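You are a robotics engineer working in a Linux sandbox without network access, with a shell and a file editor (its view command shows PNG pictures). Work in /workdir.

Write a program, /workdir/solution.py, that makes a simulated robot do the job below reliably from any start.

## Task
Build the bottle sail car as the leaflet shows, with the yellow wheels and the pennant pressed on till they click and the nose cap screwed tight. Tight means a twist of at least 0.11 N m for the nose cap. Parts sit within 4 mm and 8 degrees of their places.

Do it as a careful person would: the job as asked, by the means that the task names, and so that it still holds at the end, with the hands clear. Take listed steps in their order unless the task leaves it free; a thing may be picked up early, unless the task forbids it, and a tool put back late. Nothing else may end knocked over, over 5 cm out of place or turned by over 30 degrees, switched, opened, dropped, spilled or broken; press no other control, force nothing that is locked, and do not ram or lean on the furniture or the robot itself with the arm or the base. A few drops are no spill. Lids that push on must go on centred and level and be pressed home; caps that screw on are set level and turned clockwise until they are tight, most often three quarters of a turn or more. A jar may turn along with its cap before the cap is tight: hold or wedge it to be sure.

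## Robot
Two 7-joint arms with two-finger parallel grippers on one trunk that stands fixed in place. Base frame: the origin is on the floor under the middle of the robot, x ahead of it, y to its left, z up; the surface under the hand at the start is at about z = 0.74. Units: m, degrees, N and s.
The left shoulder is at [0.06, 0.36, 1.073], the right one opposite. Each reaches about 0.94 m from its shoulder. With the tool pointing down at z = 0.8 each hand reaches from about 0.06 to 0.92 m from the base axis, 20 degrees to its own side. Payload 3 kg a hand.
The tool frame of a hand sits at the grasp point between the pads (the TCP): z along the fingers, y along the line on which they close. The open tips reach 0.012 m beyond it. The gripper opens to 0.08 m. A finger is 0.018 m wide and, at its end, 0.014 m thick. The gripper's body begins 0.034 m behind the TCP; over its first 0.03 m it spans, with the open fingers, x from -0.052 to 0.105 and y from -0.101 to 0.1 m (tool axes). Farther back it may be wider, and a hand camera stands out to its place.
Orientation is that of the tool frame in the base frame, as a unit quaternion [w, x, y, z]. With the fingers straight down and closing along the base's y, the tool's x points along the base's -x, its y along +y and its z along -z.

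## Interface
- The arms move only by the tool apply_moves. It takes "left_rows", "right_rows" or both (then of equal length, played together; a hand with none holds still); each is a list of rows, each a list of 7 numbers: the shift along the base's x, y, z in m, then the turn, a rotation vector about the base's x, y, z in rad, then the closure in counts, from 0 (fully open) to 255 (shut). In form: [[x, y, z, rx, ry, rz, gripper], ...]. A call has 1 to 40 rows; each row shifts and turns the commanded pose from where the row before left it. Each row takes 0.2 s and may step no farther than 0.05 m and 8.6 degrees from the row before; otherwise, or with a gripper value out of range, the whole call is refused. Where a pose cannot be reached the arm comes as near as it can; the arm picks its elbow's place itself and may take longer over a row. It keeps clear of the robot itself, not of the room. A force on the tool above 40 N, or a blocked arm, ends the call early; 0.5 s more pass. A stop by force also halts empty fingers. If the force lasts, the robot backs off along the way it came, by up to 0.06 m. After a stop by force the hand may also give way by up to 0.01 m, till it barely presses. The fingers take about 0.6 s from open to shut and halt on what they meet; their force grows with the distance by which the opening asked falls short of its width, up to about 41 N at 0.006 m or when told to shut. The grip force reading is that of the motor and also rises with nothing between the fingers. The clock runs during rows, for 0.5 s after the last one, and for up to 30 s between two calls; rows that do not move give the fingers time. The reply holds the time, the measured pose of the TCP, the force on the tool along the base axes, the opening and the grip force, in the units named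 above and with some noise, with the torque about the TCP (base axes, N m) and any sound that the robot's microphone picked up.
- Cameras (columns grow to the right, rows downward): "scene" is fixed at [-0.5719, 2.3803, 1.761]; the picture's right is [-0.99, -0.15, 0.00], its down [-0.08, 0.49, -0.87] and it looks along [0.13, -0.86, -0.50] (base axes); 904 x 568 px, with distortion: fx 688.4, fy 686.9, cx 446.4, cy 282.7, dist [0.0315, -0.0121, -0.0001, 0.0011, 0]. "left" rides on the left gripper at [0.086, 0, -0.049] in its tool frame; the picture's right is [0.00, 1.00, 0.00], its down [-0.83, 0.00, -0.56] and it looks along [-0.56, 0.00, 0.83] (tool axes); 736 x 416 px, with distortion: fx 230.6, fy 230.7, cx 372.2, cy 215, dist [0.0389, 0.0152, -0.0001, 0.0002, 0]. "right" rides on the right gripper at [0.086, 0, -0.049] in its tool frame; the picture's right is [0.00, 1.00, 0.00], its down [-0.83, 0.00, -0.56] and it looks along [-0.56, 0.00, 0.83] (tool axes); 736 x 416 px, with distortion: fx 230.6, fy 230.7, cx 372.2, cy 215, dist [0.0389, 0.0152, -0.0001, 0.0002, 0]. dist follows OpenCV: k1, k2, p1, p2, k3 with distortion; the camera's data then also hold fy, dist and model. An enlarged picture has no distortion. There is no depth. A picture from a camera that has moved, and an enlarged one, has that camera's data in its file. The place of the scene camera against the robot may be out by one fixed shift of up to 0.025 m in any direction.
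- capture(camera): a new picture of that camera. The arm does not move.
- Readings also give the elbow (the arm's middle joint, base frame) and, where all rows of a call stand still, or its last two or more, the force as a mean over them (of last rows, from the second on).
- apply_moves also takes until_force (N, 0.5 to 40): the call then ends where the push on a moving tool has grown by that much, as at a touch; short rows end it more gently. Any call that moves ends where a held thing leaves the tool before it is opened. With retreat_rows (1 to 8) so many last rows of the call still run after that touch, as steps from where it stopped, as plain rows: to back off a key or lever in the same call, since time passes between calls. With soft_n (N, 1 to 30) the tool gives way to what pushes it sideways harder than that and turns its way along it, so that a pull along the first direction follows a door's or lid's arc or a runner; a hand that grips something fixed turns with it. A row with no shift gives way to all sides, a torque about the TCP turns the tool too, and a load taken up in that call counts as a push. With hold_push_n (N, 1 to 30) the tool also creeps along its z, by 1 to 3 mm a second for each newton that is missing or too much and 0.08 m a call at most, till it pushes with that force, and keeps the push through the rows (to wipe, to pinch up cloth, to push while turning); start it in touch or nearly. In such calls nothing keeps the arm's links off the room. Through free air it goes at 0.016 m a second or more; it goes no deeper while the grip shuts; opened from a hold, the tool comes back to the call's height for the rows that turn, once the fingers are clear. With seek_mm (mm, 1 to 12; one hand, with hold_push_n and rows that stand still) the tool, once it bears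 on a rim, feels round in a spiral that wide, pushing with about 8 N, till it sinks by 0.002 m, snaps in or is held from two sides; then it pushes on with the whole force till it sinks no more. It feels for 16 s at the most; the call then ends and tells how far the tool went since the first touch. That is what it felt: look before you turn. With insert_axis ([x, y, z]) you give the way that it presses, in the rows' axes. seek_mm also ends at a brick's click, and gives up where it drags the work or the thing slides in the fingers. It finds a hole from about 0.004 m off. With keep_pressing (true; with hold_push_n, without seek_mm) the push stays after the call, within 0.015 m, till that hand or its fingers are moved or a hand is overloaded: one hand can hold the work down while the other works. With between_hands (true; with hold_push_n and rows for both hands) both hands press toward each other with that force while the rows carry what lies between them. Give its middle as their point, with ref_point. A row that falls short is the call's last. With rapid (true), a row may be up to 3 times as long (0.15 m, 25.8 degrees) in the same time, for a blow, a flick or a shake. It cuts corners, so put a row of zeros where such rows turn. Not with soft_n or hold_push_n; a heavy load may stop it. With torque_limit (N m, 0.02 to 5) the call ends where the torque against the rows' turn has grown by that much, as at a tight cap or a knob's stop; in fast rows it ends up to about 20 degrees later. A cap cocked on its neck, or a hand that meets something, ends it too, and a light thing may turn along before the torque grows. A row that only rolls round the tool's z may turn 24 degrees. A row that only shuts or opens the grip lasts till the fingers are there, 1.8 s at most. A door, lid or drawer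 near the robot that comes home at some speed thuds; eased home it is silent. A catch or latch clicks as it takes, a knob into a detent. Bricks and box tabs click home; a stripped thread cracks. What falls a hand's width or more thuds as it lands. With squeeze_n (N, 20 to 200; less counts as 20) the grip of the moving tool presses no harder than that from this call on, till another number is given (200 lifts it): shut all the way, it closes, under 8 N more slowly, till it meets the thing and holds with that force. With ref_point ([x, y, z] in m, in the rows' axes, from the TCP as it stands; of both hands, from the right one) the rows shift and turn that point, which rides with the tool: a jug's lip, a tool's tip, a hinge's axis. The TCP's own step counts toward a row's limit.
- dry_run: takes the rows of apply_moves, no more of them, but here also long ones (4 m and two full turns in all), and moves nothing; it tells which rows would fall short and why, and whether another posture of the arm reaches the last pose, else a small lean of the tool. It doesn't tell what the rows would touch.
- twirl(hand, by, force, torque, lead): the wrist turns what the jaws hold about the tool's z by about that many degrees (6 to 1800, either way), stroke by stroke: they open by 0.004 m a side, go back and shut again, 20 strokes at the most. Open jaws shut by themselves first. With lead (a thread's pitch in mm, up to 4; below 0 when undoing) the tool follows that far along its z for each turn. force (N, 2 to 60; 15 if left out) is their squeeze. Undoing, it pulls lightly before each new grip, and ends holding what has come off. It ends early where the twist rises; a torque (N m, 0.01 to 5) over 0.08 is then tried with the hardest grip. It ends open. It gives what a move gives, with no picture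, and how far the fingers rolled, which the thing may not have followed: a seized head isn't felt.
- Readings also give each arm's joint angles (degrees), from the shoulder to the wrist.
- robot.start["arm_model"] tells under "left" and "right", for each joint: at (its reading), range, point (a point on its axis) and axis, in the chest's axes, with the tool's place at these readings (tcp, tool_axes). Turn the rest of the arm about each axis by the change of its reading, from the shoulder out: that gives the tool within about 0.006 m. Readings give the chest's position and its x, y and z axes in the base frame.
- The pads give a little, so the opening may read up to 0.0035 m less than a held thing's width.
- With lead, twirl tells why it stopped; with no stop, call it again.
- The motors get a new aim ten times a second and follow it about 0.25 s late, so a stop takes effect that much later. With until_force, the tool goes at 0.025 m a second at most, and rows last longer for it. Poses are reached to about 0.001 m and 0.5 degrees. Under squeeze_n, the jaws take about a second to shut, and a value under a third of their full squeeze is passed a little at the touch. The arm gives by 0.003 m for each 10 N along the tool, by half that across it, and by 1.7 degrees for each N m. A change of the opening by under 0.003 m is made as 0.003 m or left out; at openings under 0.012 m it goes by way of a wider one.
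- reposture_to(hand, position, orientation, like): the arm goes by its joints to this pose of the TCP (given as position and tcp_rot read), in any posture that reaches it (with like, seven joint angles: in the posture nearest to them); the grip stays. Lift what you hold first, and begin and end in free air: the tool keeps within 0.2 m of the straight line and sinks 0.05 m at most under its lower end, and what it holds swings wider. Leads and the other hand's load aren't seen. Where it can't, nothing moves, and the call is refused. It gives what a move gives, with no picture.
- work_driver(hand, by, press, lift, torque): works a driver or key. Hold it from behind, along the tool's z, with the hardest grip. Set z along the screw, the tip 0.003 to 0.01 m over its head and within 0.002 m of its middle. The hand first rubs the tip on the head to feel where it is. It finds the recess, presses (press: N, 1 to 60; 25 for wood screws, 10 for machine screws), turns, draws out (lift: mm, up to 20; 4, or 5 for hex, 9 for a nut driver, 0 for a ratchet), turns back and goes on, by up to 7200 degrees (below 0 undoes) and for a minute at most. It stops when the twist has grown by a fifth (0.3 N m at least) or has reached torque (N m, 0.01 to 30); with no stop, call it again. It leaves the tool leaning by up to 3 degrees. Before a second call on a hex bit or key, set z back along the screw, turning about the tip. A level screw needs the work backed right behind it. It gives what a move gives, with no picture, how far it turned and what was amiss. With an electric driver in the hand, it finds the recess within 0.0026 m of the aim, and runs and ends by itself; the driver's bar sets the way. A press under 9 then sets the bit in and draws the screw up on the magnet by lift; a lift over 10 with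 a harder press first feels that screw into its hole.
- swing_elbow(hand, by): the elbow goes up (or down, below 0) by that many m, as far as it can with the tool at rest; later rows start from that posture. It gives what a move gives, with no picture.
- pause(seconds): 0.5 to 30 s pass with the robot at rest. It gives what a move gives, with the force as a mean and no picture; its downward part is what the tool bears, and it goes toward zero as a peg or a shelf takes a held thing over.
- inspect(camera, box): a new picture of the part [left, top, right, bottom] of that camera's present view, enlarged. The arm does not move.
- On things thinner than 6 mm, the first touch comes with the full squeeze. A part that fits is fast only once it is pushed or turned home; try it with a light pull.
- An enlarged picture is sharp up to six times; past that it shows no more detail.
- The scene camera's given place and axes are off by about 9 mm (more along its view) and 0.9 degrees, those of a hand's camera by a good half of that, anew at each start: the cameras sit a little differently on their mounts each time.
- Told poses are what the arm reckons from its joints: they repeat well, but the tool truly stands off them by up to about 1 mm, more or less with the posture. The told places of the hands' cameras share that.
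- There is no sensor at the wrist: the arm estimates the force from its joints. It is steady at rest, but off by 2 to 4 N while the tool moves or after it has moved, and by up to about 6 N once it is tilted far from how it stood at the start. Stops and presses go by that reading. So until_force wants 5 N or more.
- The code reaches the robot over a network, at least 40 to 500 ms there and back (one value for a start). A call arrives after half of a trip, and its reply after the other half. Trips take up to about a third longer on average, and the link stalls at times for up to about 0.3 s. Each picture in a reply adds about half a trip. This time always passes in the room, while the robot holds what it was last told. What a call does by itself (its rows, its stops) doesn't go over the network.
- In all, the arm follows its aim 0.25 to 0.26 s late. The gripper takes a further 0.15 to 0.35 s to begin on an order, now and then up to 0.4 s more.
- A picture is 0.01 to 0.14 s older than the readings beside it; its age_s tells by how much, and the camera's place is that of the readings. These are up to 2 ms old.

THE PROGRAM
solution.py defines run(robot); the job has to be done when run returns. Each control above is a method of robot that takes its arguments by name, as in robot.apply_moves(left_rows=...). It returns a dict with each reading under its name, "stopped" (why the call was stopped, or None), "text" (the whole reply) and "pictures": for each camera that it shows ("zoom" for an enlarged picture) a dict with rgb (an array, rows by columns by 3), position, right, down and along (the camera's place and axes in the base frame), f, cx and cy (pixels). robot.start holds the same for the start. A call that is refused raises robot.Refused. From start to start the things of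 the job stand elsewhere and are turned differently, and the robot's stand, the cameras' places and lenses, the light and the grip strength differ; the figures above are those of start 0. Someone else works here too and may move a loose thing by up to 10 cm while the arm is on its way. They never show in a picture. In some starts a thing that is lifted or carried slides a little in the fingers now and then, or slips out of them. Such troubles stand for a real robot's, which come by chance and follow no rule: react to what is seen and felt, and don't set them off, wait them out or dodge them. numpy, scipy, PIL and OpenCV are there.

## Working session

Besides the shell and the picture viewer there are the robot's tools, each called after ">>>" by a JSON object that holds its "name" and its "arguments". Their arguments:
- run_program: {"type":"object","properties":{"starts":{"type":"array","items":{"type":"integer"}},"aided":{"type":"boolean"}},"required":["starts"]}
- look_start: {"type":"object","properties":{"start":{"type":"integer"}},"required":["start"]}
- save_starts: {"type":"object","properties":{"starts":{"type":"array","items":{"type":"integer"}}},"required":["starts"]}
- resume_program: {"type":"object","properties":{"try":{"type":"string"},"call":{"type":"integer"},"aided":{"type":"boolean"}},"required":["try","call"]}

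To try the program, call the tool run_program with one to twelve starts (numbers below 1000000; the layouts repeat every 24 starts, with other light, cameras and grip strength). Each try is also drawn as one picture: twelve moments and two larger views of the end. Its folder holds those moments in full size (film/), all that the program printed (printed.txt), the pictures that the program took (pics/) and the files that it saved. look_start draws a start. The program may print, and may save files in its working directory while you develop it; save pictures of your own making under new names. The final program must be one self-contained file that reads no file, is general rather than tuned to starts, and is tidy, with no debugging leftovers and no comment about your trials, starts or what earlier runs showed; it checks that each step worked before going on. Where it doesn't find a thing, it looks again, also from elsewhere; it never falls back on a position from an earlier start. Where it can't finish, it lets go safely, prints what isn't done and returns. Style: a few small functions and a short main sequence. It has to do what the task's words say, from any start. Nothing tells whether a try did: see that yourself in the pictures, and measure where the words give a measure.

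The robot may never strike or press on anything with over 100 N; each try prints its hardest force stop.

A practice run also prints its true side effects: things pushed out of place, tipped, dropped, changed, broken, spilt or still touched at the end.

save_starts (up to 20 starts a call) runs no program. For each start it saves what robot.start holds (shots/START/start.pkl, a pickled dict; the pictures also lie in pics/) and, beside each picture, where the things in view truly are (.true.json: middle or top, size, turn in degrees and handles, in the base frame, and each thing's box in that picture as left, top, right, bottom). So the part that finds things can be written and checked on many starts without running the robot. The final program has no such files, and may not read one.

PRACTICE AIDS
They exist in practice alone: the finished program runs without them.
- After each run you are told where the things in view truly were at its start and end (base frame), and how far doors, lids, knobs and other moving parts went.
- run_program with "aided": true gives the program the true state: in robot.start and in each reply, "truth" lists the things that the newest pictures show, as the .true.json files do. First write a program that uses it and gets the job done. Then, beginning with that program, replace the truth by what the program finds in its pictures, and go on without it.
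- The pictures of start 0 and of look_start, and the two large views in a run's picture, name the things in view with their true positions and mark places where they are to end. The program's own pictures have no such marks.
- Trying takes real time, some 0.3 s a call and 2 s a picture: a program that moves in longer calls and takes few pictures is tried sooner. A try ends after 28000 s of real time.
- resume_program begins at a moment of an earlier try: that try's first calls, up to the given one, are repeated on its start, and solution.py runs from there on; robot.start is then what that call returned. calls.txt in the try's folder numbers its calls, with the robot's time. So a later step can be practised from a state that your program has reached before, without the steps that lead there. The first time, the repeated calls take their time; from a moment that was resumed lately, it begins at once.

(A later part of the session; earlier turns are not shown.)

```bash
cd /workdir && cat src/f_measuring.py src/g_finding.py
```

```text
# ---------------------------------------------------------------- measuring

FLAT, RESTING, LEANING = np.array([[10, 10, 0.03, 0.02, 0.02, 10], [8, 8, 1, 0.7, 0.7, 10], [8, 8, 5, 10, 10, 10]])
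GRIPPED, SLID = np.array([[4, 1, 4, 2, 6, 2], [10, 1, 10, 6, 25, 6]])
PLAY = {AXLE: [0.25, 0.25, 3, 0.3, 0.3, 0], BOTTLE: [0.5, 0.5, 2, 0.5, 0.5, 0], MAST: [0.2, 0.2, 0.5, 1, 1, 0],
        CAP: [0.4, 0.4, 3, 1, 1, 0], SAIL: [0.5, 0.5, 1, 0.5, 0.5, 10], PENNANT: [0.3, 0.3, 1, 0.5, 0.5, 10]}


def family(thing):
    """A thing and the parts that it rides on."""
    return [thing] + (family(thing.carrier) if isinstance(thing.carrier, Thing) else [])


def doubt(thing):
    """A frame, and how far a thing may be off along and about its axes: as a rule, and at the worst."""
    if thing.carrier is None:
        return shift(*thing.middle), RESTING, LEANING
    if isinstance(thing.carrier, Hand):
        return thing.carrier.pose, GRIPPED, SLID
    play = np.array(PLAY.get(thing.kind, [0.3, 0.3, 1, 0.5, 0.5, 1]))
    return thing.pose, play, 4 * play


def measure(hands, things, points=None):
    """Fits things to a new picture from each of the hands. The first one has to be found, and the rest together."""
    first, before = things[0], things[0].pose
    views = [hand.view(first.corners if points is None else points) for hand in hands]
    _, hits = fit({thing: doubt(thing)[:2] for thing in things}, views, hands[0].cell.things, (2, 5, 12), views[1:],
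                  hands[-1].play, doubt(first)[2])
    first.vague |= not first.carrier and max(misfit(first, before) / (5, 8)) > 1 and share_of(hits[0]) < 0.85
    for thing, found, least in zip(things, (hits[0], np.concatenate([[]] + hits[1:])), (6 * (not first.carrier), 0)):
        if found.sum() < max(0.38 * len(found) - 5, least):
            thing.vague = True
            raise Trouble(f"the {thing.kind.name} is not where it was")


def calibrate(hand, distances, elevations):
    """Finds how the camera sits on the hand, from several views of the chassis."""
    cell, car, views = hand.cell, hand.cell.car, []
    for distance in distances:
        eyes = [place_of(view.camera) for view in views]
        if take_vantage(hand, car.middle, distance, avoid=eyes, elevations=elevations, targets=[car]):
            views.append(hand.view(car.corners, 10 + 2 * hand.play[2]))
            car.pose = settled(cell, car, swung(car.pose, Z, Z))
            fit({car: (shift(*car.middle), FLAT)}, views, cell.things, (4, 12, 30), views, UNTRUED)
            if not shows(views[-1], car, cell.things, 0.45):
                raise Trouble("the chassis is not where it was")
    if len(views) < len(distances) - 1:
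        raise Trouble(f"the {hand.side} camera finds no view of the chassis")
    hand.mount, hand.play = inv(views[0].told) @ views[0].camera, TRUED
    park(hand)


def misfit(thing, pose):
    """How far a thing is from a pose: distance and angle, leaving aside any spin that doesn't show."""
    return gap_between(thing.pose, spun_like(thing.kind, pose, thing.pose))


def spun_like(kind, pose, model):
    """A pose that is as good as the given one and turned as nearly as can be like the model."""
    if not kind.spins:
        return pose
    turned = swung(model, Z, pose[:3, 2])
    return shift(*place_of(pose) - place_of(turned)) @ turned


def tool_for(thing, pose, near):
    """The tool's pose, near a given one, that brings a held thing into a pose."""
    return spun_like(thing.kind, pose, near @ thing.offset) @ inv(thing.offset)


def way_out(cell, seat):
    return Z if seat.kind is BOTTLE else cell.seat_pose(seat)[:3, 2]


def standing(cell, part, seat):
    """How far a part is out of its seat, and how far its tip is off the seat's line."""
    home, way = cell.seat_pose(seat), way_out(cell, seat)
    tip = (0, 0, part.kind.corners[:, 2].min())
    away = moved(part.pose, tip) - moved(home, tip)
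    return away @ way, np.linalg.norm(np.cross(away, way))


# ---------------------------------------------------------------- finding

def lattice(xs, ys, z):
    return np.stack(np.broadcast_arrays(*np.meshgrid(xs, ys, indexing="ij"), z), axis=-1)


def balance(hand):
    """Sets a camera's gains so that the table's top has its own tint and a middling brightness."""
    view = hand.view()
    rgb = view.sample(view.rgb, lattice(range(600, 1000, 8), hand.eye[1] + np.arange(-300, 300, 8), TABLE))
    rgb = rgb[np.ptp(rgb, axis=-1) < 0.3 * rgb.max(axis=-1)]
    hand.gains = hand.gains * TABLE_TINT / np.median(rgb, axis=0)


def find_table(cell, views):
    """Finds the table's near edge and its ends by the strip of wood along that edge."""
    ys, best = np.arange(-1100, 1100, 10.0), 0
    for yaw in np.arange(-8, 8.1, 0.5):
        grid = moved(turn(z=yaw), lattice(np.arange(380, 720, 2.0), ys, TABLE - 6))
        rgb = np.array([view.sample(view.rgb, grid) for view in views])
        warmth = (rgb[..., 0] - rgb[..., 2]) / (rgb.sum(axis=-1) + 0.05)
        strip = (warmth - np.maximum(np.roll(warmth, 7, axis=1), np.roll(warmth, -7, axis=1))).max(axis=0)
        strip = np.max([np.roll(strip, k, axis=0) for k in range(-2, 3)], axis=0).clip(0, 0.05)
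        row = strip.sum(axis=1).argmax()
        if strip[row].sum() > best:
            best, run = strip[row].sum(), np.cumsum(strip[row] - 0.012)
            last = (run - np.minimum.accumulate(run)).argmax()
            first = run[:last + 1].argmin()
            cell.table = turn(z=yaw) @ shift(380 + 2 * row, (ys[first] + ys[last]) / 2)
            cell.table_half = (ys[last] - ys[first]) / 2


def find_leaflet(cell, views):
    """Finds the leaflet: a slanting sheet that is brighter than the table round its foot."""
    rim = [(0, y, 0) for y in range(-200, 201, 20)] + [(z / 2, y, z) for z in range(20, 120, 20) for y in (-212, 212)]
    inward = np.array([(5, 0, 10) if z == 0 else (0, -np.sign(y) * 10, 0) for _, y, z in rim])
    seen = [evidence(cell, view, "paper", 1) for view in views]
    places, best = lattice(range(650, 1250, 8), range(-400, 400, 8), TABLE).reshape(-1, 1, 3), (0, None)
    for yaw in range(-39, 40, 3):
        inner, outer = (places + moved(turn(z=yaw), rim + side * inward) for side in (0.7, -1.5))
        scores = sum((view.sample(image, inner).clip(0) * view.sample(-image, outer).clip(0)).mean(axis=1)
                     for view, image in zip(views, seen))
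        if scores.max() > best[0]:
            best = scores.max(), shift(*places[scores.argmax(), 0]) @ turn(z=yaw)
    if best[0] > 0.04:
        cell.things.append(Thing(LEAFLET, best[1]))


def evidence(cell, view, colour, shrink):
    """How pixels speak for (up to 0.5) or against a colour; 0 where hands or known things account for them."""
    known = [body for thing in cell.things for body in thing.bodies() if body[0].colour in (colour, "paper")]
    covered = cv2.dilate(view.paint(view.blockers + known, shrink), np.ones((3, 3)), iterations=1 + (shrink == 1))
    return (cv2.resize(view.mask(colour), covered.shape[::-1], interpolation=cv2.INTER_AREA) - 0.5) * (1 - covered)


def patches(cell, views, colour):
    """The places on the table where a colour shows, the largest first, each with the hand that saw it."""
    found = []
    for hand, view in zip(cell.hands, views):
        shown = (evidence(cell, view, colour, 1) > 0).astype(np.uint8)
        _, _, stats, middles = cv2.connectedComponentsWithStats(shown)
        for size, middle in zip(stats[1:, cv2.CC_STAT_AREA], middles[1:]):
            place = view.at_height(middle, TABLE + 40)
            if size > 3 and min(cell.inset(place)) > -20 and place[0] < 1100:
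                found.append((size * view.scale(place) ** 0.5 * hand.sees(place), hand, place))
    return [each[1:] for each in sorted(found, key=lambda each: -each[0])]


def guesses(cell, thing, up, view, place):
    """The two likeliest poses in which a thing, resting so, would account for the colour seen round a place."""
    kind, shrink, found = thing.kind, 4, []
    pad = int(min(0.4 * kind.radius + 8, 45) * view.scale(place) / shrink) + 1
    seen, pixel = np.pad(evidence(cell, view, kind.colour, shrink), pad), view.pixels(place)
    rest = settled(cell, thing, swung(np.eye(4), up, Z))
    height, margin = moved(rest, kind.spot)[2] - cell.floor(moved(rest, kind.middle)), 25 * (up is kind.stand)

    def stood(yaw, pixel):
        spot = view.at_height(pixel, cell.floor(view.at_height(pixel, TABLE + 4 + height), margin) + height)
        return shift(*spot) @ turn(z=yaw) @ shift(*-moved(rest, kind.spot)) @ rest

    for yaw in range(0, 1 if kind.spins and abs(up[2]) == 1 else 180 if kind is BOARD else 360, 15):
        thing.pose = stood(yaw, pixel)
        shape = view.paint([body for each in cell.group(thing) for body in each.bodies()], shrink, kind.colour)
        _, overlap, _, corner = cv2.minMaxLoc(cv2.matchTemplate(seen, shape, cv2.TM_CCORR))
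        thing.pose = stood(yaw, pixel + shrink * (np.array(corner) - pad))
        if overlap > 1 and min(cell.inset(thing.middle)) > 20 and (up is not kind.stand or holder_of(cell, thing)):
            found.append((overlap * Match(view, thing, 3, thing.bodies()).support() ** 2, thing.pose))
    return sorted(found, key=lambda each: -each[0])[:2]


def holder_of(cell, thing):
    """The holder, in a list, if the thing is posed as it would stand in one."""
    kind = thing.kind
    if kind.holder and cell.floor(thing.middle, 25) > TABLE and angle_between(thing.pose[2, :3], kind.stand) < 8:
        return [Thing(kind.holder, swung(thing.pose, kind.stand, Z))]
    return []


def ways_to_lie(kind, leaning):
    """The directions of a part that may point up, with their odds: on a level floor, or else leaning on something."""
    ups = kind.stops + kind.falls
    if not leaning:
        return [(up, 0.8 if rank else 1) for rank, up in enumerate([kind.stand] * bool(kind.holder) + ups)]
    tilted = np.array([unit(turn(*25 * axis)[:3, :3] @ up) for up in ups for axis in (X, -X, Y, -Y, Z, -Z)
                       if abs(unit(up) @ axis) < 0.9])
    if kind.spins:
        tilted = np.c_[-np.hypot(*tilted[:, :2].T), 0 * tilted[:, 1], tilted[:, 2]]
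    return [(up, 0.75) for up in np.unique(tilted.round(1), axis=0)]


def tell_ends(cell, cap, views):
    """Turns the cap's model so that its dark hollow is at the right end. Tells whether the views showed that."""
    facing = [unit(place_of(view.camera) - cap.middle) @ cap.pose[:3, 2] for view in views]
    best, flip = np.abs(facing).argmax(), shift(*2 * CAP.middle) @ turn(x=180)
    if abs(facing[best]) < 0.35:
        return False
    hollow = Thing(CAP, cap.pose @ flip if facing[best] > 0 else cap.pose)
    fit({hollow: doubt(hollow)[:2]}, views, cell.things, (2,), (), TRUED)
    if (Match(views[best], hollow, 1, hollow.bodies()).hits("dark").mean() > 0.45) == (facing[best] > 0):
        cap.pose = cap.pose @ flip
        fit({cap: doubt(cap)[:2]}, views, cell.things, (2,), (), TRUED)
    return True


def recognise(cell, things, place, views, helper=None):
    """If one of the things shows at a place, gives it its pose and returns it. A helper hand may add its view."""
    fitted, loose, play = [], [], np.max([hand.play for hand in cell.hands], axis=0)
    for leaning in (False, True):
        for thing in {thing.kind: thing for thing in things}.values():
            found = [(merit * odds ** 5, odds, pose) for up, odds in ways_to_lie(thing.kind, leaning)
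                     for merit, pose in guesses(cell, thing, up, views[0], place)]
            for _, odds, thing.pose in sorted(found, key=lambda each: -each[0])[:6 if leaning else 4]:
                holder = holder_of(cell, thing)
                if helper and not fitted and helper.sees(thing.middle):
                    loose = [helper.view(thing.middle, 1.4 * thing.kind.radius + 35)]
                size = FLAT if thing.kind is BOARD else LEANING if leaning else RESTING
                support, hits = fit({thing: (shift(*thing.middle), size)}, views + loose, cell.things + holder, (3, 10),
                                    loose, play, LEANING if size is RESTING and not holder else None)
                fitted.append((support * odds, share_of(hits[0]), thing, thing.pose))
        if not fitted:
            return None
        _, share, thing, thing.pose = max(fitted, key=lambda each: each[0])
        if share > 0.7 or thing.kind is BOARD or holder_of(cell, thing):
            break
    level = min(angle_between(up, thing.pose[2, :3]) for up in thing.kind.stops + thing.kind.falls) < 4
    thing.vague = not holder_of(cell, thing) and (share < 0.75 or not level and not thing.kind.spins or leaning)
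    thing.vague |= thing.kind is CAP and not tell_ends(cell, thing, views)
    new = all(np.linalg.norm(other.middle - thing.middle) > 30 for other in cell.all(thing.kind))
    return thing if new and shows(views[0], thing, cell.things + holder_of(cell, thing)) else None


def lodges(cell, part):
    """Tells whether a part that was lost near its seat is stuck somewhere on the way in. If so, it rides there."""
    seat, car = cell.next_seat, cell.car
    if not (seat and part.kind is seat.kind and car in cell.things and len(cell.group(car)) == len(cell.built)
            and np.linalg.norm(part.middle - car.middle) < 300):
        return False
    home, way, base = cell.seat_pose(seat), way_out(cell, seat), cell.built[seat.base]
    poses = [shift(*out * way) @ home @ turn(z=spin) for out in np.arange(0, seat.stroke + 1, 3)
             for spin in range(0, 360 if seat.base == "mast" else 1, 20)]
    for hand in [hand for hand in cell.hands if hand.sees(place_of(home))]:
        view = hand.view(np.vstack([moved(pose, part.kind.envelope.corners) for pose in poses]))
        pose = max(poses, key=lambda pose: Match(view, Thing(part.kind, pose), 3, base.bodies()).support())
        part.ride(base)
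        part.pose = pose
        fit({part: (pose, 2 * doubt(part)[2])}, [view], cell.things, (3, 8), (), hand.play)
        if shows(view, part, cell.things, 0.65):
            part.pose = pose
            return True
        part.ride(None)
    return False


def find(cell, colour, views):
    """Looks for the lost things of one colour in both hands' pictures of the table, and takes note of them."""
    for part in [part for part in cell.lost if part.kind.colour == colour]:
        if lodges(cell, part):
            cell.note(part)
    tried = []
    while (things := [thing for thing in cell.lost if thing.kind.colour == colour]) and len(tried) < 7:
        untried = [(hand, place) for hand, place in patches(cell, views, colour)
                   if all(seer is not hand or np.linalg.norm(place - spot) > 15 for seer, spot in tried)]
        if not untried:
            break
        tried.append(untried[0])
        hand, place = untried[0]
        close = hand.view(place, 1.4 * max(thing.kind.radius for thing in things) + 15)
        if thing := recognise(cell, things, place, [close], hand.other):
            cell.note(thing)
            cell.things += holder_of(cell, thing)


def study(cell, thing):
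    """Finds anew how a loose thing lies, from close by and from two sides."""
    place, reach, views = moved(thing.pose, thing.kind.spot), 1.2 * thing.kind.radius + 20, []
    for hand in sorted(cell.free_hands, key=lambda hand: np.linalg.norm(hand.eye - place)):
        while len(views) < 2 and take_vantage(hand, place, 150 + reach, elevations=(45, 65), targets=[thing],
                                              avoid=[place_of(view.camera) for view in views]):
            views.append(hand.view(place, reach))
    cell.lose(thing)
    if not (views and recognise(cell, [thing], place, views)):
        raise Trouble(f"the {thing.kind.name} can't be made out")
    cell.note(thing)
    thing.vague = False


def still_there(cell, thing):
    """Checks on a thing from afar, and follows it if it has shifted a little."""
    before = thing.pose
    for hand in sorted(cell.hands, key=lambda hand: np.linalg.norm(hand.eye - thing.middle)):
        if hand.sees(thing.middle):
            view = hand.view(thing.corners)
            fit({thing: doubt(thing)[:2]}, [view], cell.things, (3, 8), (), hand.play)
            found = shows(view, thing, cell.things)
            if not found or max(misfit(thing, before)) < 4:
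                thing.pose = before
            if found:
                return True
    return False


def survey(cell, kit=KIT):
    """Checks on the loose things and looks for lost ones, from one lookout after another."""
    for lookout in LOOKOUTS:
        for hand in cell.hands:
            park(hand, lookout)
        for thing in [thing for thing in cell.things if thing.kind in kit[2:] and thing.carrier not in cell.hands]:
            loose = thing is cell.car or thing not in cell.built.values()
            if lookout is LOOKOUTS[0] and loose and not still_there(cell, thing):
                cell.lose(thing)
        colours = [kind.colour for kind in kit if any(thing.kind is kind for thing in cell.lost)]
        views = [hand.view() for hand in cell.hands if colours]
        for colour in dict.fromkeys(colours):
            find(cell, colour, views)
        if not any(thing.kind in kit for thing in cell.lost):
            return
    raise Trouble("out of sight: " + ", ".join(thing.kind.name for thing in cell.lost if thing.kind in kit))


def look_round(cell):
    """Finds the table and the leaflet afresh, and forgets where everything else was."""
    for hand in cell.hands:
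        park(hand, LOOKOUTS[1])
        balance(hand)
    for thing in [thing for thing in cell.things if thing.kind in KIT]:
        cell.lose(thing)
    cell.things, views = [], [hand.view() for hand in cell.hands]
    find_table(cell, views)
    find_leaflet(cell, views)


def get_bearings(cell):
    """Calibrates the cameras, at first from high up and then, with everything found, from close by."""
    for kit, distances, elevations in ((KIT[:3], (400, 380, 360, 340), (55, 70)),
                                       (KIT, (320, 300, 280, 170, 150), (30, 45, 65))):
        look_round(cell)
        survey(cell, kit)
        for hand in cell.hands:
            calibrate(hand, distances, elevations)
```

```bash
cd /workdir && cat src/h_handling.py src/j_main.py
```

```text
# ---------------------------------------------------------------- handling

def grasp(plan, thing):
    """Shuts the jaws on a thing. Tells False if a close look shows that the plan has to be made anew."""
    hand, expected, opening = plan.hand, thing.pose, min(80, plan.width + plan.opening)
    if not hand.other.gripping:
        park(hand.other)
    hand.set_jaws(opening)
    travel(hand, plan.start @ shift(z=-45))
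    measure([hand] + [hand.other] * (thing is hand.other.held), family(thing))
    if max(misfit(thing, expected) / (4, 4)) > 1:
        return False
    tool = spun_like(thing.kind, thing.pose, expected) @ inv(expected) @ plan.start
    thin = thing.carrier is None and np.ptp(thing.corners[:, 2]) < 6  # then the fingertips have to touch the floor
    hand.go(tool @ shift(z=-20))
    hand.go(shift(z=-3 * thin) @ tool, 4, until_force=8)
    if gap_between(hand.pose, tool)[0] > 3.5 or not hand.pinch(thing.kind, plan.width):
        hand.set_jaws(opening)
        hand.go(tool @ shift(z=-45), 10)
        hand.shunned.append(tool)
        thing.vague = True
        raise Trouble(f"the jaws did not get round the {thing.kind.name}")
    return True


def way_off(cell, thing):
    """The shift that takes a thing clear of where it lies, or of the seat that it is stuck in."""
    if not isinstance(thing.carrier, Thing):
        return 42 * Z * (thing.carrier is None)
    seat = cell.next_seat
    return (seat.stroke + 12 - standing(cell, thing, seat)[0]) * way_out(cell, seat)


def take(plan, thing):
    """Takes a thing up, or from the other hand. Tells False if the plan has to be made anew."""
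    hand, carrier = plan.hand, thing.carrier
    if carrier is hand:
        return True
    if not grasp(plan, thing):
        return False
    lifted = shift(*way_off(hand.cell, thing)) @ hand.pose
    thing.ride(hand)
    thing.vague = False
    if carrier is hand.other:
        let_go(carrier)
        park(carrier)
    elif hand.go(lifted, 8):
        raise Trouble(f"the {thing.kind.name} did not come up")
    expected = thing.pose
    measure([hand], [thing])
    return max(misfit(thing, expected) / (5, 6)) < 1


def let_go(hand, opening=12):
    """Opens the jaws and draws the hand back."""
    if hand.held:
        hand.held.ride(None)
    hand.way_back = None
    hand.set_jaws(min(80, hand.width + opening))
    hand.go(hand.pose @ shift(z=-45), 10)


def put(plan, thing):
    """Sets a held thing down."""
    hand = plan.hand
    travel(hand, shift(z=30) @ tool_for(thing, plan.goal, plan.end))
    measure([hand], [thing])
    tool = tool_for(thing, plan.goal, hand.pose)
    tips = moved(tool, hand_skin(round(hand.width + 12)))
    tool[2, 3] += max(0, 3 - (tips[:, 2] - hand.cell.floor(tips)).min())
    hand.follow(line(hand.pose, shift(z=5) @ tool, 5) + line(shift(z=5) @ tool, shift(z=-0.5) @ tool, 2), until_force=7)
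    let_go(hand)
    measure([hand], [thing])


def lower(hand):
    """Lowers the held thing, however it lies in the hand, till it touches the table, and lets go of it."""
    cell, thing = hand.cell, hand.held
    spots = [] if thing is cell.car else stops_for(cell, thing, thing.kind.stops, near=thing.middle[:2])[:6]
    for _, spot in spots:
        above = shift(*(moved(spot, thing.kind.middle) - thing.middle)[:2]) @ hand.pose
        if legs := route(hand, above):
            travel(hand, above, legs)
            break
    hand.go(shift(z=TABLE - moved(hand.pose, hand_skin(80))[:, 2].min()) @ hand.pose, 4, until_force=6)
    let_go(hand)
    thing.pose, thing.vague = settled(cell, thing, thing.pose), True


def nudge(cell, thing):
    """Pushes a thing that can't be gripped where it lies towards more room."""
    plan = plan_nudge(cell, thing)
    if not plan.hand:
        thing.vague = True
        raise NoRoom(f"the {thing.kind.name} can't be reached")
    hand = plan.hand
    park(hand.other)
    hand.set_jaws(0)
    travel(hand, shift(z=45) @ plan.start)
    hand.shunned.append(plan.start)
    if not hand.go(plan.start, 4, until_force=7):
        hand.go(plan.end, 4, until_force=7)
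    hand.go(shift(*10 * unit(place_of(plan.start) - place_of(plan.end)) + 50 * Z) @ hand.pose, 10)
    hand.set_jaws(80)
    cell.lose(thing)
    survey(cell)


def starts_for(cell, thing):
    """The reaches from which a thing can be taken where it is, with less room round the fingers if need be."""
    for opening in (OPENING, NARROW):
        reaches = [Reach(hand, thing, thing.pose, opening, way=way_off(cell, thing),
                         beside=hand.other if hand.other.held else None) for hand in cell.free_hands]
        if thing.carrier in cell.hands:
            return [Holding(thing.carrier)] + reaches
        if feasible(reaches):
            return reaches
    return []


def next_move(cell, thing, starts, ends):
    """The next move that brings a thing nearer to one of the ends: its name and its plan."""
    if (plan := plan_grip(starts, ends)).hand:
        return "straight", plan
    if not feasible(ends):
        raise NoRoom(f"there is no room to place the {thing.kind.name}")
    starts = starts[:1] if thing.carrier in cell.hands else starts
    if (plan := plan_regrip(cell, thing, starts, ends)).hand:
        return "set down", plan
    if all(hand.held in (None, thing) for hand in cell.hands) and (plan := plan_meeting(cell, thing, starts, ends)).hand:
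        return "hold up", plan
    return "set down", plan_rest(cell, thing, starts)


def prepare(cell, thing, wanted):
    """Moves a thing on till one grip brings it straight to one of the wanted reaches. Returns the plan for that."""
    for _ in range(9):
        if thing.vague and thing.carrier is None:
            study(cell, thing)
        starts, ends = starts_for(cell, thing), [end for end in wanted() if end.hand.held in (None, thing)]
        name, plan = next_move(cell, thing, starts, ends) if starts else (None, Plan(np.inf))
        if name == "straight":
            return plan
        if not plan.hand:
            if thing.carrier or len(cell.free_hands) < 2:
                break
            nudge(cell, thing)
        elif take(plan, thing):
            if name == "hold up":
                travel(plan.hand, tool_for(thing, plan.goal, plan.end))
                measure([plan.hand], [thing])
            else:
                put(plan, thing)
    if thing.carrier in cell.hands:
        lower(thing.carrier)
    raise Trouble(f"no grip on the {thing.kind.name} serves")


def fetch(cell, thing, wanted):
    """Gets a thing into a hand with a grip that suits one of the wanted reaches."""
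    for _ in range(5):
        plan = prepare(cell, thing, wanted)
        if take(plan, thing):
            return plan
    raise Trouble(f"the {thing.kind.name} keeps shifting")


def move(cell, thing, poses):
    """Sets a thing down in the handiest of some poses."""
    put(fetch(cell, thing, lambda: [Reach(hand, thing, pose) for hand in cell.hands for pose in poses]), thing)


def make_room(cell, names, yaw):
    """Chooses where the car is to stand for some steps and clears that place.

    Returns the car's pose there, and the room that is taken up.
    """
    pose, area, in_way = plan_work_place(cell, [SEATS[name] for name in names], yaw)
    for thing in in_way:
        near = (thing.middle[:2] + (MIDDLE[0], np.copysign(450, thing.middle[1] - pose[1, 3]))) / 2
        up = max(thing.kind.stops, key=lambda up: unit(up) @ thing.pose[2, :3])
        move(cell, thing, [spot for _, spot in stops_for(cell, thing, [up], near=near, keep_out=area)[:8]])
    return pose, area


def station(cell, names, yaw):
    """Has the car stand where there is room for some steps."""
    pose, _ = make_room(cell, names, yaw)
    if max(gap_between(swung(cell.car.pose, Z, Z), pose) / (25, 4)) > 1 or cell.car.pose[2, 2] < 0.9:
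        move(cell, cell.car, [settled(cell, cell.car, pose)])


def hold(hand, thing, like, motions=()):
    """Takes hold of a part of the car, with a tool pose like one that is given in the chassis' frame."""
    for _ in range(3):
        reach = Reach(hand, thing, thing.pose, like=hand.cell.car.pose @ like, way=0 * Z, motions=motions)
        plan = plan_grip([reach], [reach])
        if plan.hand and grasp(plan, thing):
            return
    raise NoRoom(f"the {thing.kind.name} can't be held")


# ---------------------------------------------------------------- the job

PATIENCE = 1200  # for how many seconds a step is tried again


def set_aside(hand):
    """Sets the part in a hand down. It is kept only if there is no proper way to do so."""
    cell, thing = hand.cell, hand.held
    try:
        measure([hand], [thing])
        if (plan := plan_rest(cell, thing, [Holding(hand)], thing.middle[:2])).hand:
            put(plan, thing)
    except Trouble as trouble:
        print(trouble)
        if hand.held:
            lower(hand)


def recover(cell):
    """Backs both hands out of whatever was under way."""
    for hand in cell.hands:
        if hand.held and hand.width < 1.5:
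            cell.lose(hand.held)
        if hand.held and hand.way_back is not None:
            hand.go(hand.way_back, 3, 2)
            hand.way_back = None
    for hand in sorted(cell.hands, key=lambda hand: hand.held is cell.car):
        if hand.held is cell.car:
            lower(hand)
        elif hand.gripping and not hand.held:
            let_go(hand)
    for hand in cell.hands:
        if hand.held:
            set_aside(hand)


def fill(cell, name):
    """Fills a seat, unless that is done."""
    if name not in cell.built:
        save(cell, name.replace(" ", "_"))
        survey(cell)
        {AXLE: fit_axles, WHEEL: fit_wheel, CAP: fit_cap}.get(SEATS[name].kind, fit_from_above)(cell, name)


def persist(cell, step, *arguments):
    """Does a step, and after trouble backs off and does it again. Tells whether it worked in the end."""
    deadline = cell.reply["t"] + PATIENCE
    for attempt in range(10):
        if cell.reply["t"] > deadline:
            break
        try:
            if attempt:
                recover(cell)
            step(cell, *arguments)
            return True
        except Trouble as trouble:
            print(f"{trouble}; backing off")
            log("TROUBLE", trouble)
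            if isinstance(trouble, NoRoom) or attempt % 4 == 3:
                cell.shunned.append(stand_of(cell.car))
    return False


def stand_clear(cell):
    """Leaves the hands empty, open and away from the car."""
    for hand in cell.hands:
        if hand.held:
            lower(hand)
    for hand in cell.hands:
        park(hand)


def run(robot):
    cell = Cell(robot)
    resume(cell)
    checked = ((cell.ready or persist(cell, get_bearings)) and all(persist(cell, fill, name) for name in SEATS)
               and persist(cell, check_over))
    persist(cell, stand_clear)
    missing = [name for name in SEATS if name not in cell.built] + ["the last check"] * (not checked)
    print("Not done: " + ", ".join(missing) if missing else "The sail car is built.")
```

```bash
cd /workdir && cat src/i_assembly.py; cat dev.py; cat mk.py; cat lg.sh
```

```text
# ---------------------------------------------------------------- assembling

TIGHT = 0.11  # the twist of a tight cap, in N m


def mouth_of(cell, seat):
    """Where a part first meets its seat."""
    return place_of(cell.seat_pose(seat)) + (seat.stroke + seat.kind.corners[:, 2].min()) * way_out(cell, seat)


def loose_parts(cell, kind):
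    """The loose parts of a kind, the handiest first."""
    parts = [thing for thing in cell.all(kind) if thing not in cell.built.values()]
    if not parts:
        raise Trouble(f"no {kind.name} is in sight")
    return sorted(parts, key=lambda part: (part.carrier is None, np.linalg.norm(part.middle - cell.car.middle)))


def seat_reaches(cell, part, seat, car_pose, spins=(0,)):
    """The ways in which the hands can bring a part to its seat when the car stands in a given pose."""
    motion = car_pose @ inv(cell.car.pose)
    pose, way = motion @ cell.seat_pose(seat), motion[:3, :3] @ way_out(cell, seat) * (seat.stroke + 15)
    if not seat.side:
        return [Reach(hand, part, pose @ turn(z=spin), 10, None, way, (), car_pose, cost=2 * bool(spin))
                for hand in cell.hands for spin in spins]
    hand, holding = getattr(cell, seat.side), car_pose @ seat.hold
    beside = hand.other if hand.other.held is cell.car else Stance(holding, hand.other.arm.solve(holding)[0][0], 60)
    return [Reach(hand, part, pose, 10, car_pose @ seat.tool, way, swings(seat, pose), car_pose, beside)]


def fetch_for(cell, seat, car_pose, spins=(0,)):
    part = loose_parts(cell, seat.kind)[0]
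    return part, fetch(cell, part, lambda: seat_reaches(cell, part, seat, car_pose, spins))


def tool_at(plan, part, seat, out):
    """The tool's pose that has the part so far out of its seat."""
    cell = plan.hand.cell
    return shift(*out * way_out(cell, seat)) @ tool_for(part, cell.seat_pose(seat), plan.end)


def sight(hand, part, seat):
    """Measures a part and what it goes onto. The other hand's camera helps, unless the bottle is in its way."""
    cell, base = hand.cell, hand.cell.built[seat.base]
    points = np.vstack([part.corners, mouth_of(cell, seat) + 35 * np.r_[np.eye(3), -np.eye(3)]])
    riders = [] if base is cell.car else cell.group(base)[1:]
    measure([hand] + [hand.other] * (part.kind is not CAP), [part] + family(base) + riders, points)


def stand_by(plan):
    """Brings a held part near its seat, ahead of the other hand."""
    travel(plan.hand, shift(*30 * plan.goal[:3, 2] + 20 * Z) @ plan.end)


def line_up(plan, part, seat):
    """Brings a held part to just before its seat."""
    hand, cell = plan.hand, plan.hand.cell
    travel(hand, tool_at(plan, part, seat, seat.stroke + 15))
    if seat.hold is None:
        take_vantage(hand.other, mouth_of(cell, seat) + 7 * Z, 280, avoid=[hand.eye], elevations=(5, 20, 35),
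                     targets=[part, cell.built[seat.base]])
    hand.way_back = hand.pose
    sight(hand, part, seat)
    hand.go(tool_at(plan, part, seat, seat.stroke + 4), 4, 2)
    sight(hand, part, seat)


def slide_in(plan, part, seat, short=0.0):
    """Slides a lined-up part in, up to short of home. If it meets the rim, it is tried again a little aside."""
    hand, cell = plan.hand, plan.hand.cell
    across = swung(np.eye(4), Z, way_out(cell, seat))[:3, :2]
    for aside in ((0, 0), (0, 0), (1, 0), (-1, 0), (0, 1), (0, -1)):
        before, inside = (shift(*across @ aside) @ tool_at(plan, part, seat, seat.stroke + out) for out in (2.5, -7))
        hand.follow([before] + line(before, inside, 1.2), until_force=6)
        for attempt in range(4):
            sight(hand, part, seat)
            out, off = standing(cell, part, seat)
            log("stands", out, off)
            if attempt and out < short + 2.2 and off < 3:
                return
            if attempt == 3 or out > seat.stroke - 2.2 or off > 2.5:
                break
            hand.go(tool_at(plan, part, seat, short - 0.5), 4, until_force=7 + 1.5 * attempt)
        hand.go(tool_at(plan, part, seat, seat.stroke + 4), 4, 2)
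        sight(hand, part, seat)
    hand.shunned.append(plan.end)
    raise Trouble(f"the {part.kind.name} does not go in")


def leave(hand, part, name):
    """Lets go of a part in its seat."""
    cell, seat = hand.cell, SEATS[name]
    part.ride(cell.built[seat.base])
    part.offset, cell.built[name] = seat.pose, part
    let_go(hand, 10)


def push(plan, part, seat, limit):
    """Pushes a lined-up part on, bit by bit, till it clicks or the force is at the limit. Tells the arms' give."""
    hand, cell = plan.hand, plan.hand.cell
    way, idle, clicks = way_out(cell, seat), hand.force, cell.clicks
    start, pushed = standing(cell, part, seat)[0], 0
    while cell.clicks == clicks and (hand.force - idle) @ way < limit and pushed < start + 3 + 1.3 * limit:
        step = 3 if limit > 20 and (hand.force - idle) @ way < 10 else 1.5
        pushed += step
        hand.follow([shift(*-step * way) @ hand.pose] * 3)
        log("push", pushed, "out %.1f off %.1f" % standing(cell, part, seat), "F %.1f" % ((hand.force - idle) @ way), hand.force - idle, hand.other.force)
    return pushed - start + standing(cell, part, seat)[0]


def press_on(plan, part, name):
    """Presses a lined-up part on till it clicks, and lets go of it."""
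    hand, cell, seat = plan.hand, plan.hand.cell, SEATS[name]
    clicks, give = cell.clicks, push(plan, part, seat, 33)
    hand.follow([shift(*give * way_out(cell, seat)) @ hand.pose] * 3)
    state(hand, "eased")
    if cell.clicks == clicks:
        raise Trouble(f"the {name} did not click")
    leave(hand, part, name)


def lay_ready(cell, axle, seat, car_pose, area):
    """Sees to it that an axle lies where the left hand alone can take it straight to its seat."""
    ends, side = seat_reaches(cell, axle, seat, car_pose), car_pose[1, 3] + 120
    if axle.middle[1] < side or not plan_grip(starts_for(cell, axle), ends).hand:
        spots = (spot for _, spot in stops_for(cell, axle, AXLE.stops[:1], near=(600, side + 250), keep_out=area)
                 if spot[1, 3] > side + 30 and plan_grip([Reach(cell.left, axle, spot)], ends).hand)
        move(cell, axle, list(itertools.islice(spots, 6)))


def fit_axles(cell, name):
    """The right hand holds the chassis just above the table while the left one slides the axles in."""
    car, (place, area) = cell.car, make_room(cell, AXLES + WHEELS, 180)
    raised, names = shift(z=15) @ place, AXLES[AXLES.index(name):]
    for axle, name in zip(loose_parts(cell, AXLE), names):
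        if axle.carrier is not car:
            lay_ready(cell, axle, SEATS[name], raised, area)
    carry = fetch(cell, car, lambda: [Reach(cell.right, car, raised, like=raised @ BY_POSTS)])
    travel(cell.right, raised @ inv(car.offset))
    for name in names:
        axle, plan = fetch_for(cell, SEATS[name], car.pose)
        line_up(plan, axle, SEATS[name])
        slide_in(plan, axle, SEATS[name])
        leave(cell.left, axle, name)
    park(cell.left)
    put(carry._replace(goal=settled(cell, car, place)), car)


def levelled(car):
    """The car's pose when it is tipped up level about its red wheels and clear of the table."""
    pose = swung(car.pose, Z, Z, moved(car.pose, (0, -30.5, -21)))
    return shift(z=TABLE + 23 - pose[2, 3]) @ pose


def fit_wheel(cell, name):
    """The left hand holds an axle level by its red wheel while the right one presses a yellow wheel on."""
    car, seat, holder = cell.car, SEATS[name], cell.left
    station(cell, WHEELS, 180)
    wheel, plan = fetch_for(cell, seat, levelled(car))
    stand_by(plan)
    hold(holder, cell.built[seat.base], seat.hold, [levelled(car) @ inv(car.pose)])
    car.ride(holder)
    holder.go(levelled(car) @ inv(car.offset), 3, 2)
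    measure([holder], family(cell.built[seat.base]))
    line_up(plan, wheel, seat)
    plan.hand.follow([tool_at(plan, wheel, seat, seat.stroke + 2)] * 3)
    press_on(plan, wheel, name)
    park(plan.hand)
    holder.go(shift(z=-2) @ holder.pose)
    let_go(holder)


def screw_tight(hand, cap, seat):
    """Turns the cap clockwise till three strokes running have ended tight. Tells whether they did.

    The twist of a stroke is what the two hands feel go when the jaws open.
    """
    holder, axis, start, twists = hand.other, hand.cell.seat_pose(seat), hand.pose, []
    out = max(0, standing(hand.cell, cap, seat)[0] - 0.5)
    while True:
        stop = hand.follow([axis @ shift(z=-0.6) @ turn(z=-angle) @ inv(axis) @ hand.pose
                            for angle in range(0, STROKE + 1, 5)], torque_limit=0.4)
        strain = hand.torque - holder.torque
        hand.set_jaws(40)
        twists.append(0.4 if "torque" in (stop or "") else (strain - hand.torque + holder.torque) @ axis[:3, 2] / 2)
        log("stroke", len(twists), "%.2f" % twists[-1], stop or "")
        hand.go(shift(*-min(0.3 * len(twists), out) * axis[:3, 2]) @ start, 20, 7)
        tight = len(twists) > 3 and min(twists[-3:]) > TIGHT
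        if tight or len(twists) == 32:
            return tight
        if not hand.pinch(CAP, 32):
            hand.cell.lose(cap)
            raise Trouble("the cap has come off")


def start_cap(cell, cap, seat):
    """Gets the cap onto the neck and into the left hand, ready for a stroke, and the bottle into the right one."""
    hand, bottle = cell.left, cell.built["bottle"]
    if cap.carrier is bottle:
        hold(cell.right, bottle, seat.hold)
        hold(hand, cap, inv(cell.car.pose) @ swings(seat, cell.seat_pose(seat))[0] @ cell.car.pose @ seat.tool)
        return
    _, plan = fetch_for(cell, seat, cell.car.pose)
    stand_by(plan)
    hold(cell.right, bottle, seat.hold)
    plan = plan._replace(end=swings(seat, cell.seat_pose(seat))[0] @ plan.end)
    line_up(plan, cap, seat)
    slide_in(plan, cap, seat, 5.5)
    push(plan, cap, seat, 4)
    sight(hand, cap, seat)
    log("cap stands", standing(cell, cap, seat))
    cap.ride(bottle)


def fit_cap(cell, name):
    """The right hand holds the bottle while the left one screws the cap on."""
    seat, hand, cap = SEATS[name], cell.left, loose_parts(cell, CAP)[0]
    station(cell, [name], -90)
    start_cap(cell, cap, seat)
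    tight = screw_tight(hand, cap, seat)
    cap.offset = shift(z=1) @ seat.pose
    measure([hand], family(cap))
    log("cap ends", standing(cell, cap, seat), six(cap.offset))
    if standing(cell, cap, seat)[0] > 2.8:
        hand.pinch(CAP, 32)
        cap.ride(hand)
        hand.way_back = shift(*25 * way_out(cell, seat)) @ hand.pose
        raise Trouble("the cap does not screw down")
    if not tight:
        print("The cap is screwed down, but it may not be tight.")
    leave(hand, cap, name)
    let_go(cell.right)


def fit_from_above(cell, name):
    """Lowers a part into its seat while the other hand's camera watches.

    A part for the mast that can't be brought pointing aft is set on it pointing elsewhere, and taken anew from there.
    """
    seat, short = SEATS[name], 3 * (name == "pennant")
    if name == "bottle" or shyness(stand_of(cell.car), cell.shunned):
        station(cell, ["cap"], -90)
    part, plan = fetch_for(cell, seat, cell.car.pose, range(0, 360, 30) if seat.base == "mast" else (0,))
    if gap_between(plan.goal, cell.seat_pose(seat))[1] > 15 and not part.kind.spins:
        loosely = seat._replace(pose=inv(cell.built["mast"].pose) @ plan.goal)
        line_up(plan, part, loosely)
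        slide_in(plan, part, loosely, short)
        part.ride(cell.built["mast"])
        let_go(plan.hand, 10)
        part, plan = fetch_for(cell, seat, cell.car.pose)
    line_up(plan, part, seat)
    slide_in(plan, part, seat, short)
    if short:
        press_on(plan, part, name)
    else:
        leave(plan.hand, part, name)


def set_right(cell, name):
    """Takes hold of a part that has shifted or turned in its seat, and moves it back."""
    part, seat = cell.built[name], SEATS[name]
    plan = plan_grip(*([Reach(hand, part, pose, 10, way=0 * Z) for hand in cell.hands]
                       for pose in (part.pose, cell.seat_pose(seat))))
    if not plan.hand:
        raise Trouble(f"the {name} can't be set right")
    if grasp(plan, part):
        hand, lift = plan.hand, shift(z=1.5 * (name == "sail"))  # off its collar, or the mast would turn along
        goal = spun_like(part.kind, cell.seat_pose(seat), part.pose) @ inv(part.pose) @ hand.pose
        hand.follow([lift @ pose for pose in [hand.pose] * 2 + line(hand.pose, goal, 2, 3)] + [goal] * 3)
        part.offset = seat.pose
        let_go(hand, 10)


def check_over(cell):
    """Looks the built car over from two sides, and sets right what is askew."""
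    for _ in range(6):
        survey(cell)
        parts = cell.group(cell.car)
        for hand in cell.hands:
            take_vantage(hand, cell.car.middle + 60 * Z, 330, avoid=[hand.other.eye], targets=parts)
        measure(cell.hands, parts, np.vstack([part.corners for part in parts]))
        for name in cell.built: name in SEATS and log("FINAL", name, misfit(cell.built[name], cell.seat_pose(SEATS[name])))
        askew = [name for name in ("bottle", "fin", "pennant", "sail")
                 if name in cell.built and max(misfit(cell.built[name], cell.seat_pose(SEATS[name])) / (3, 4)) > 1]
        if not askew:
            return
        set_right(cell, askew[0])
    raise Trouble(f"the {askew[0]} stays askew")


# ======== dev only
import pickle, base64, time, os
np.set_printoptions(precision=1, suppress=True, linewidth=200)
_N=[0]; _CELL=[None]; _LOG=[None]
def log(*a):
    if _LOG[0] is None: _LOG[0]=open('log.txt' if 'Fake' not in globals() else '/tmp/log.txt','w')
    print('%6.1f'%(_CELL[0].reply['t'] if _CELL[0] else 0),*a,file=_LOG[0],flush=True)
def six(T): return step_between(np.eye(4),T)
def draw(view,things,scene):
    im=(np.clip(view.rgb,0,1)**0.85*255).astype(np.uint8).copy()
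    bodies=[b for t in {*scene,*things} for b in t.bodies()]
    for t in things:
        m=Match(view,t,1.0,bodies)
        for p,o,s in zip(view.pixels(moved(t.pose,m.points)),m.offsets,m.strengths):
            ok=abs(o)<max(1.2,0.6*m.scale)
            cv2.circle(im,tuple((p*16).round().astype(int)),16,(0,255,0) if ok and s>0.2 else (255,255,0) if ok else (255,0,0),-1,cv2.LINE_AA,4)
    return im[::-1,::-1]
_fit=fit
def fit(doubts,views,scene,reach,*a,**k):
    before=[t.pose for t in doubts]; t0=time.process_time()
    if _CELL[0] is not None and not getattr(fit,'quiet',False) and 'Fake' not in globals():
        T=list({*scene,*doubts}); ix=lambda c: T.index(c) if c in T else None
        loose=a[0] if a else ()
        pickle.dump(dict(things=[(t.kind.name,t.pose,ix(t.carrier)) for t in T],doubts=[(ix(t),d) for t,d in doubts.items()],reach=reach,play=tuple(a[1]),wider=a[2] if len(a)>2 else None,
            views=[dict(told=v.told,camera=v.camera,f=v.f,centre=v.centre,loose=v in loose,gains=getattr(v,'gains',np.ones(3)),blockers=[(s.corners,p) for s,p in v.blockers]) for v in views]),open(f'fit{_N[0]+1:03d}.pkl','wb'))
    r=_fit(doubts,views,scene,reach,*a,**k)
    if _CELL[0] is not None and not getattr(fit,'quiet',False):
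        _N[0]+=1; dt=time.process_time()-t0
        log(f'  fit#{_N[0]} ({dt:.1f}s)',*[f'{t.kind.name} {s.sum()/max(len(s),1):.2f}/{len(s)} d={step_between(b,t.pose)}' for t,b,s in zip(doubts,before,r[1])])
        cv2.imwrite(f'fit{_N[0]:03d}.jpg',np.hstack([draw(v,list(doubts),scene) for v in views[-2:]])[...,::-1])
    return r
_V=[]
def vdict(v): return dict(told=v.told,camera=v.mounted,f=v.f,centre=v.centre,gains=v.gains,blockers=[(s.corners,p) for s,p in v.blockers])
_vi=View.__init__
def _v(self,picture,mount=np.eye(4),gains=np.ones(3),blockers=()): _vi(self,picture,mount,gains,blockers); self.gains=gains; _V.append(self); del _V[:-4]
View.__init__=_v
_POST=open('postures.txt' if 'Fake' not in globals() and not os.path.exists('src') else '/dev/null','w')
_call=Cell.call; _init=Cell.__init__
def _i(self,robot): _init(self,robot); _CELL[0]=self; self.n=0
class Cap(Exception): pass
TIME_CAP=2000
def _c(self,control,**a):
    if self.reply['t']>TIME_CAP and 'Fake' not in globals(): raise Cap()
    if control=='swing_elbow': log('swing from',getattr(self,a['hand']).posture,place_of(getattr(self,a['hand']).pose))
    try: _call(self,control,**a)
    except Trouble: log('SLIP/REFUSED',self.reply['text'][-200:].replace('\n',' | ')); raise
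    r=self.reply
    if 'Fake' not in globals():
        for h in self.hands:
            if h.side+'_rows' in a: print(h.side,r['t'],*h.posture,*h.pose[:3].ravel().round(4),*h.force,*h.torque,*h.other.force,*h.other.torque,file=_POST,flush=True)
    extra={k:v for k,v in r.items() if k not in ('stops so far','text','pictures','t','stopped','truth') and not k.startswith(('left','right','chest'))}
    opts={k:v for k,v in a.items() if not k.endswith('_rows')}
    if control=='swing_elbow': log('SWING',a,getattr(self,a['hand']).posture,'sag %.0f'%getattr(self,a['hand']).sag(getattr(self,a['hand']).posture,getattr(self,a['hand']).pose),place_of(getattr(self,a['hand']).pose),r['text'][:100].replace('\n',' | '))
    if 'click' in r.get('text','') or 'crack' in r.get('text','') or 'thud' in r.get('text',''): log('TEXT',r['text'][-300:].replace('\n',' | '))
    if r['stopped'] or extra or opts:
        for h in self.hands:
            if h.side+'_rows' in a: log('    ',h.side[0],len(a[h.side+'_rows']),opts,place_of(h.pose),'w%.1f'%h.width,'F',h.force,'M',r[h.side+'_torque'],r['stopped'] or '',extra or '')
_ask=Cell.ask
def _a(self,control,**a):
    r=_ask(self,control,**a)
    if control=='dry_run' and 'short' in r['text']: log('   DRY',len(list(a.values())[0]),r['text'][:170])
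    return r
Cell.ask=_a; Cell.__init__=_i; Cell.call=_c
KINDS={k.name:k for k in list(globals().values()) if isinstance(k,Kind)}; KINDS.update({k.holder.name:k.holder for k in KINDS.values() if k.holder})
def show(a):
    if isinstance(a,Thing): return a.kind.name
    if isinstance(a,Hand): return a.side
    if isinstance(a,Plan): return 'plan(inf)' if a.hand is None else f'plan({a.hand.side} c={a.cost:.2f} w={a.width} at {place_of(a.start).round()} z{a.start[:3,2]} x{a.start[:3,0]} -> {place_of(a.end).round()} z{a.end[:3,2]} x{a.end[:3,0]})'
    if isinstance(a,np.ndarray) and a.shape==(4,4): return f'pose{place_of(a).round()} h{heading(a[:3,0]):.0f}'
    if isinstance(a,(str,int,float,bool)): return str(a)
    if isinstance(a,(list,tuple)) and not isinstance(a,Seat): return '['+' '.join(map(show,a))+']'
    return ''
def traced(name):
    f=globals()[name]
    def g(*a,**k):
        log(name,*[show(x) for x in a]); t=time.process_time()
        try: r=f(*a,**k)
        except Trouble as e: log(name,'TROUBLE',e); raise
        if name.startswith(('plan_')): log('  ->',show(r),'(%.1fs)'%(time.process_time()-t))
        return r
    globals()[name]=g
for _n in 'set_right check_over nudge study plan_meeting plan_rest plan_nudge lower set_aside station make_room line_up slide_in press_on empty_hands set_down grasp put let_go fetch hold plan_regrip plan_work_place insert press screw_on calibrate survey recover look_round'.split():
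    if _n in globals(): traced(_n)
def quiet(name):
    f=globals()[name]
    def g(*a,**k):
        fit.quiet=True; t=time.process_time(); real=name=='recognise' and 'Fake' not in globals() and _CELL[0]
        if real:
            _N[0]+=1; rec=dict(things=[(t.kind.name,t.pose) for t in a[0].things],cand=[t.kind.name for t in a[1]],place=a[2],table=(a[0].table,a[0].table_half),play=np.max([h.play for h in a[0].hands],axis=0),own=len(a[3])); _V[:]=a[3]
        try: r=f(*a,**k)
        finally: fit.quiet=False
        if real:
            pickle.dump(dict(rec,views=[vdict(v) for v in _V]),open(f'rec{_N[0]:03d}.pkl','wb'))
            if _CELL[0].reply['t']>330 or not r or r.vague: cv2.imwrite(f'fit{_N[0]:03d}.jpg',np.hstack([draw(v,[r] if r else [],a[0].things) for v in _V[:2]])[...,::-1])
        if name=='recognise' and _CELL[0]: log('  recognise#%d'%_N[0],a[1][0].kind.colour,a[2].round(),'->',r and (r.kind.name,r.middle.round().tolist(),r.pose[2,:3].round(2).tolist(),round(heading(r.pose[:3,0])),'vague'*bool(r.vague)),'%.1fs'%(time.process_time()-t))
        elif name!='recognise' and not r: log('  GONE',a[1].kind.name)
        return r
    globals()[name]=g
quiet('recognise'); quiet('still_there')
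_lodges=lodges
def lodges(cell,part):
    r=_lodges(cell,part)
    if r: log('  LODGED',part.kind.name,standing(cell,part,cell.next_seat))
    return r
def state(h,tag=''): log(tag,h.side,place_of(h.pose),'w%.1f'%h.width,'F',h.force,'M',h.cell.reply[h.side+'_torque'])
def save(cell,name):
    idx=lambda c: None if c is None else c.side if isinstance(c,Hand) else cell.things.index(c)
    d=dict(things=[(t.kind.name,t.offset,idx(t.carrier),{k:v for k,v in t.__dict__.items() if k not in ('kind','offset','carrier')}) for t in cell.things],reply={k:v for k,v in cell.reply.items() if k not in('pictures','text','arm_model','truth')},hands=[(h.closure,h.mount,h.gains) for h in cell.hands],built={k:idx(v) for k,v in cell.built.items() if v in cell.things},table=(cell.table,cell.table_half))
    pickle.dump(d,open(f'/tmp/fs/{cell.robot.n}_{name}.pkl' if 'Fake' in globals() else f'state_{name}.pkl','wb'))
    log('SAVED',name,'t=%.2f'%cell.reply['t'])
def resume(cell):
    if 'STATE' in globals():
        p=np.array(cell.robot.start['pictures']['left']['position']); q,cell.tag,b=min(STATE,key=lambda s:np.abs(p-s[0]).sum()); restore(cell,b); cell.ready=True; log('RESUMED',cell.tag)
def restore(cell,blob):
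    d=pickle.loads(base64.b64decode(blob))
    cell.things=[Thing(KINDS[n] if n in KINDS else holder_kind(KINDS[n.replace(' holder','')]),o) for n,o,c,e in d['things']]
    for t,(n,o,c,e) in zip(cell.things,d['things']):
        t.carrier=None if c is None else getattr(cell,c) if isinstance(c,str) else cell.things[c]; t.__dict__.update(e)
    for h,(c,m,g) in zip(cell.hands,d['hands']): h.closure,h.mount,h.gains=c,m,g; h.gripping=c==255
    cell.lost=[]; cell.parts=[t for t in cell.things if t.kind in KIT]
    for h in cell.hands: h.play=TRUED
    for t in cell.things: t.vague=getattr(t,'vague',False)
    if 'built' in d: cell.built={k:cell.things[v] for k,v in d['built'].items()}; cell.table,cell.table_half=d['table']
def peek(cell,pose):
    if 'Fake' in globals(): return
    _N[0]+=1; vs=[h.view(place_of(pose),35) for h in cell.hands]; log('  peek#%d'%_N[0])
    cv2.imwrite(f'fit{_N[0]:03d}.jpg',np.hstack([draw(v,[],[]) for v in vs])[...,::-1])

_run=run
def run(robot):
    try: _run(robot)
    except Cap: print('DEV CAP; not done:',[n for n in SEATS if n not in _CELL[0].built])
# mk.py [final | exp.py [state.pkl]]
import sys,glob,base64,json,os
src=''.join(open(f).read() for f in sorted(glob.glob('src/?_*.py')))
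if sys.argv[1:2]!=['final']:
    src+=open('dev.py').read()
    if len(sys.argv)>2: src+='\nSTATE=%r\n'%[(json.load(open(os.path.dirname(f)+'/pics/000_left.json'))['position'],int(f.split('start')[1].split('/')[0]),base64.b64encode(open(f,'rb').read())) for f in sys.argv[2:]]
    if len(sys.argv)>1: src+=open(sys.argv[1]).read()
open('solution.py','w').write(src)
# lg.sh rundir t0 t1
awk -v t=$2 -v u=${3:-99999} '$1>t && $1<u' runs/$1/log.txt | grep -v -E "back_off|let_go|survey|make_room|station|plan_work|fetch|slide_in|until_force.: 8|squeeze_n| (grasp|line_up|hold|put) TROUBLE" | sed -E 's/plan\((left|right) c=[0-9.]+ w=([0-9.]+) at (\[[^]]*\]) (z\[[^]]*\]).*\) /plan(\1 w\2 \3 \4) /; s/ \([0-9.]+s\)//; s/ +/ /g; s/ M \[[^]]*\]//' | cut -c1-170
```

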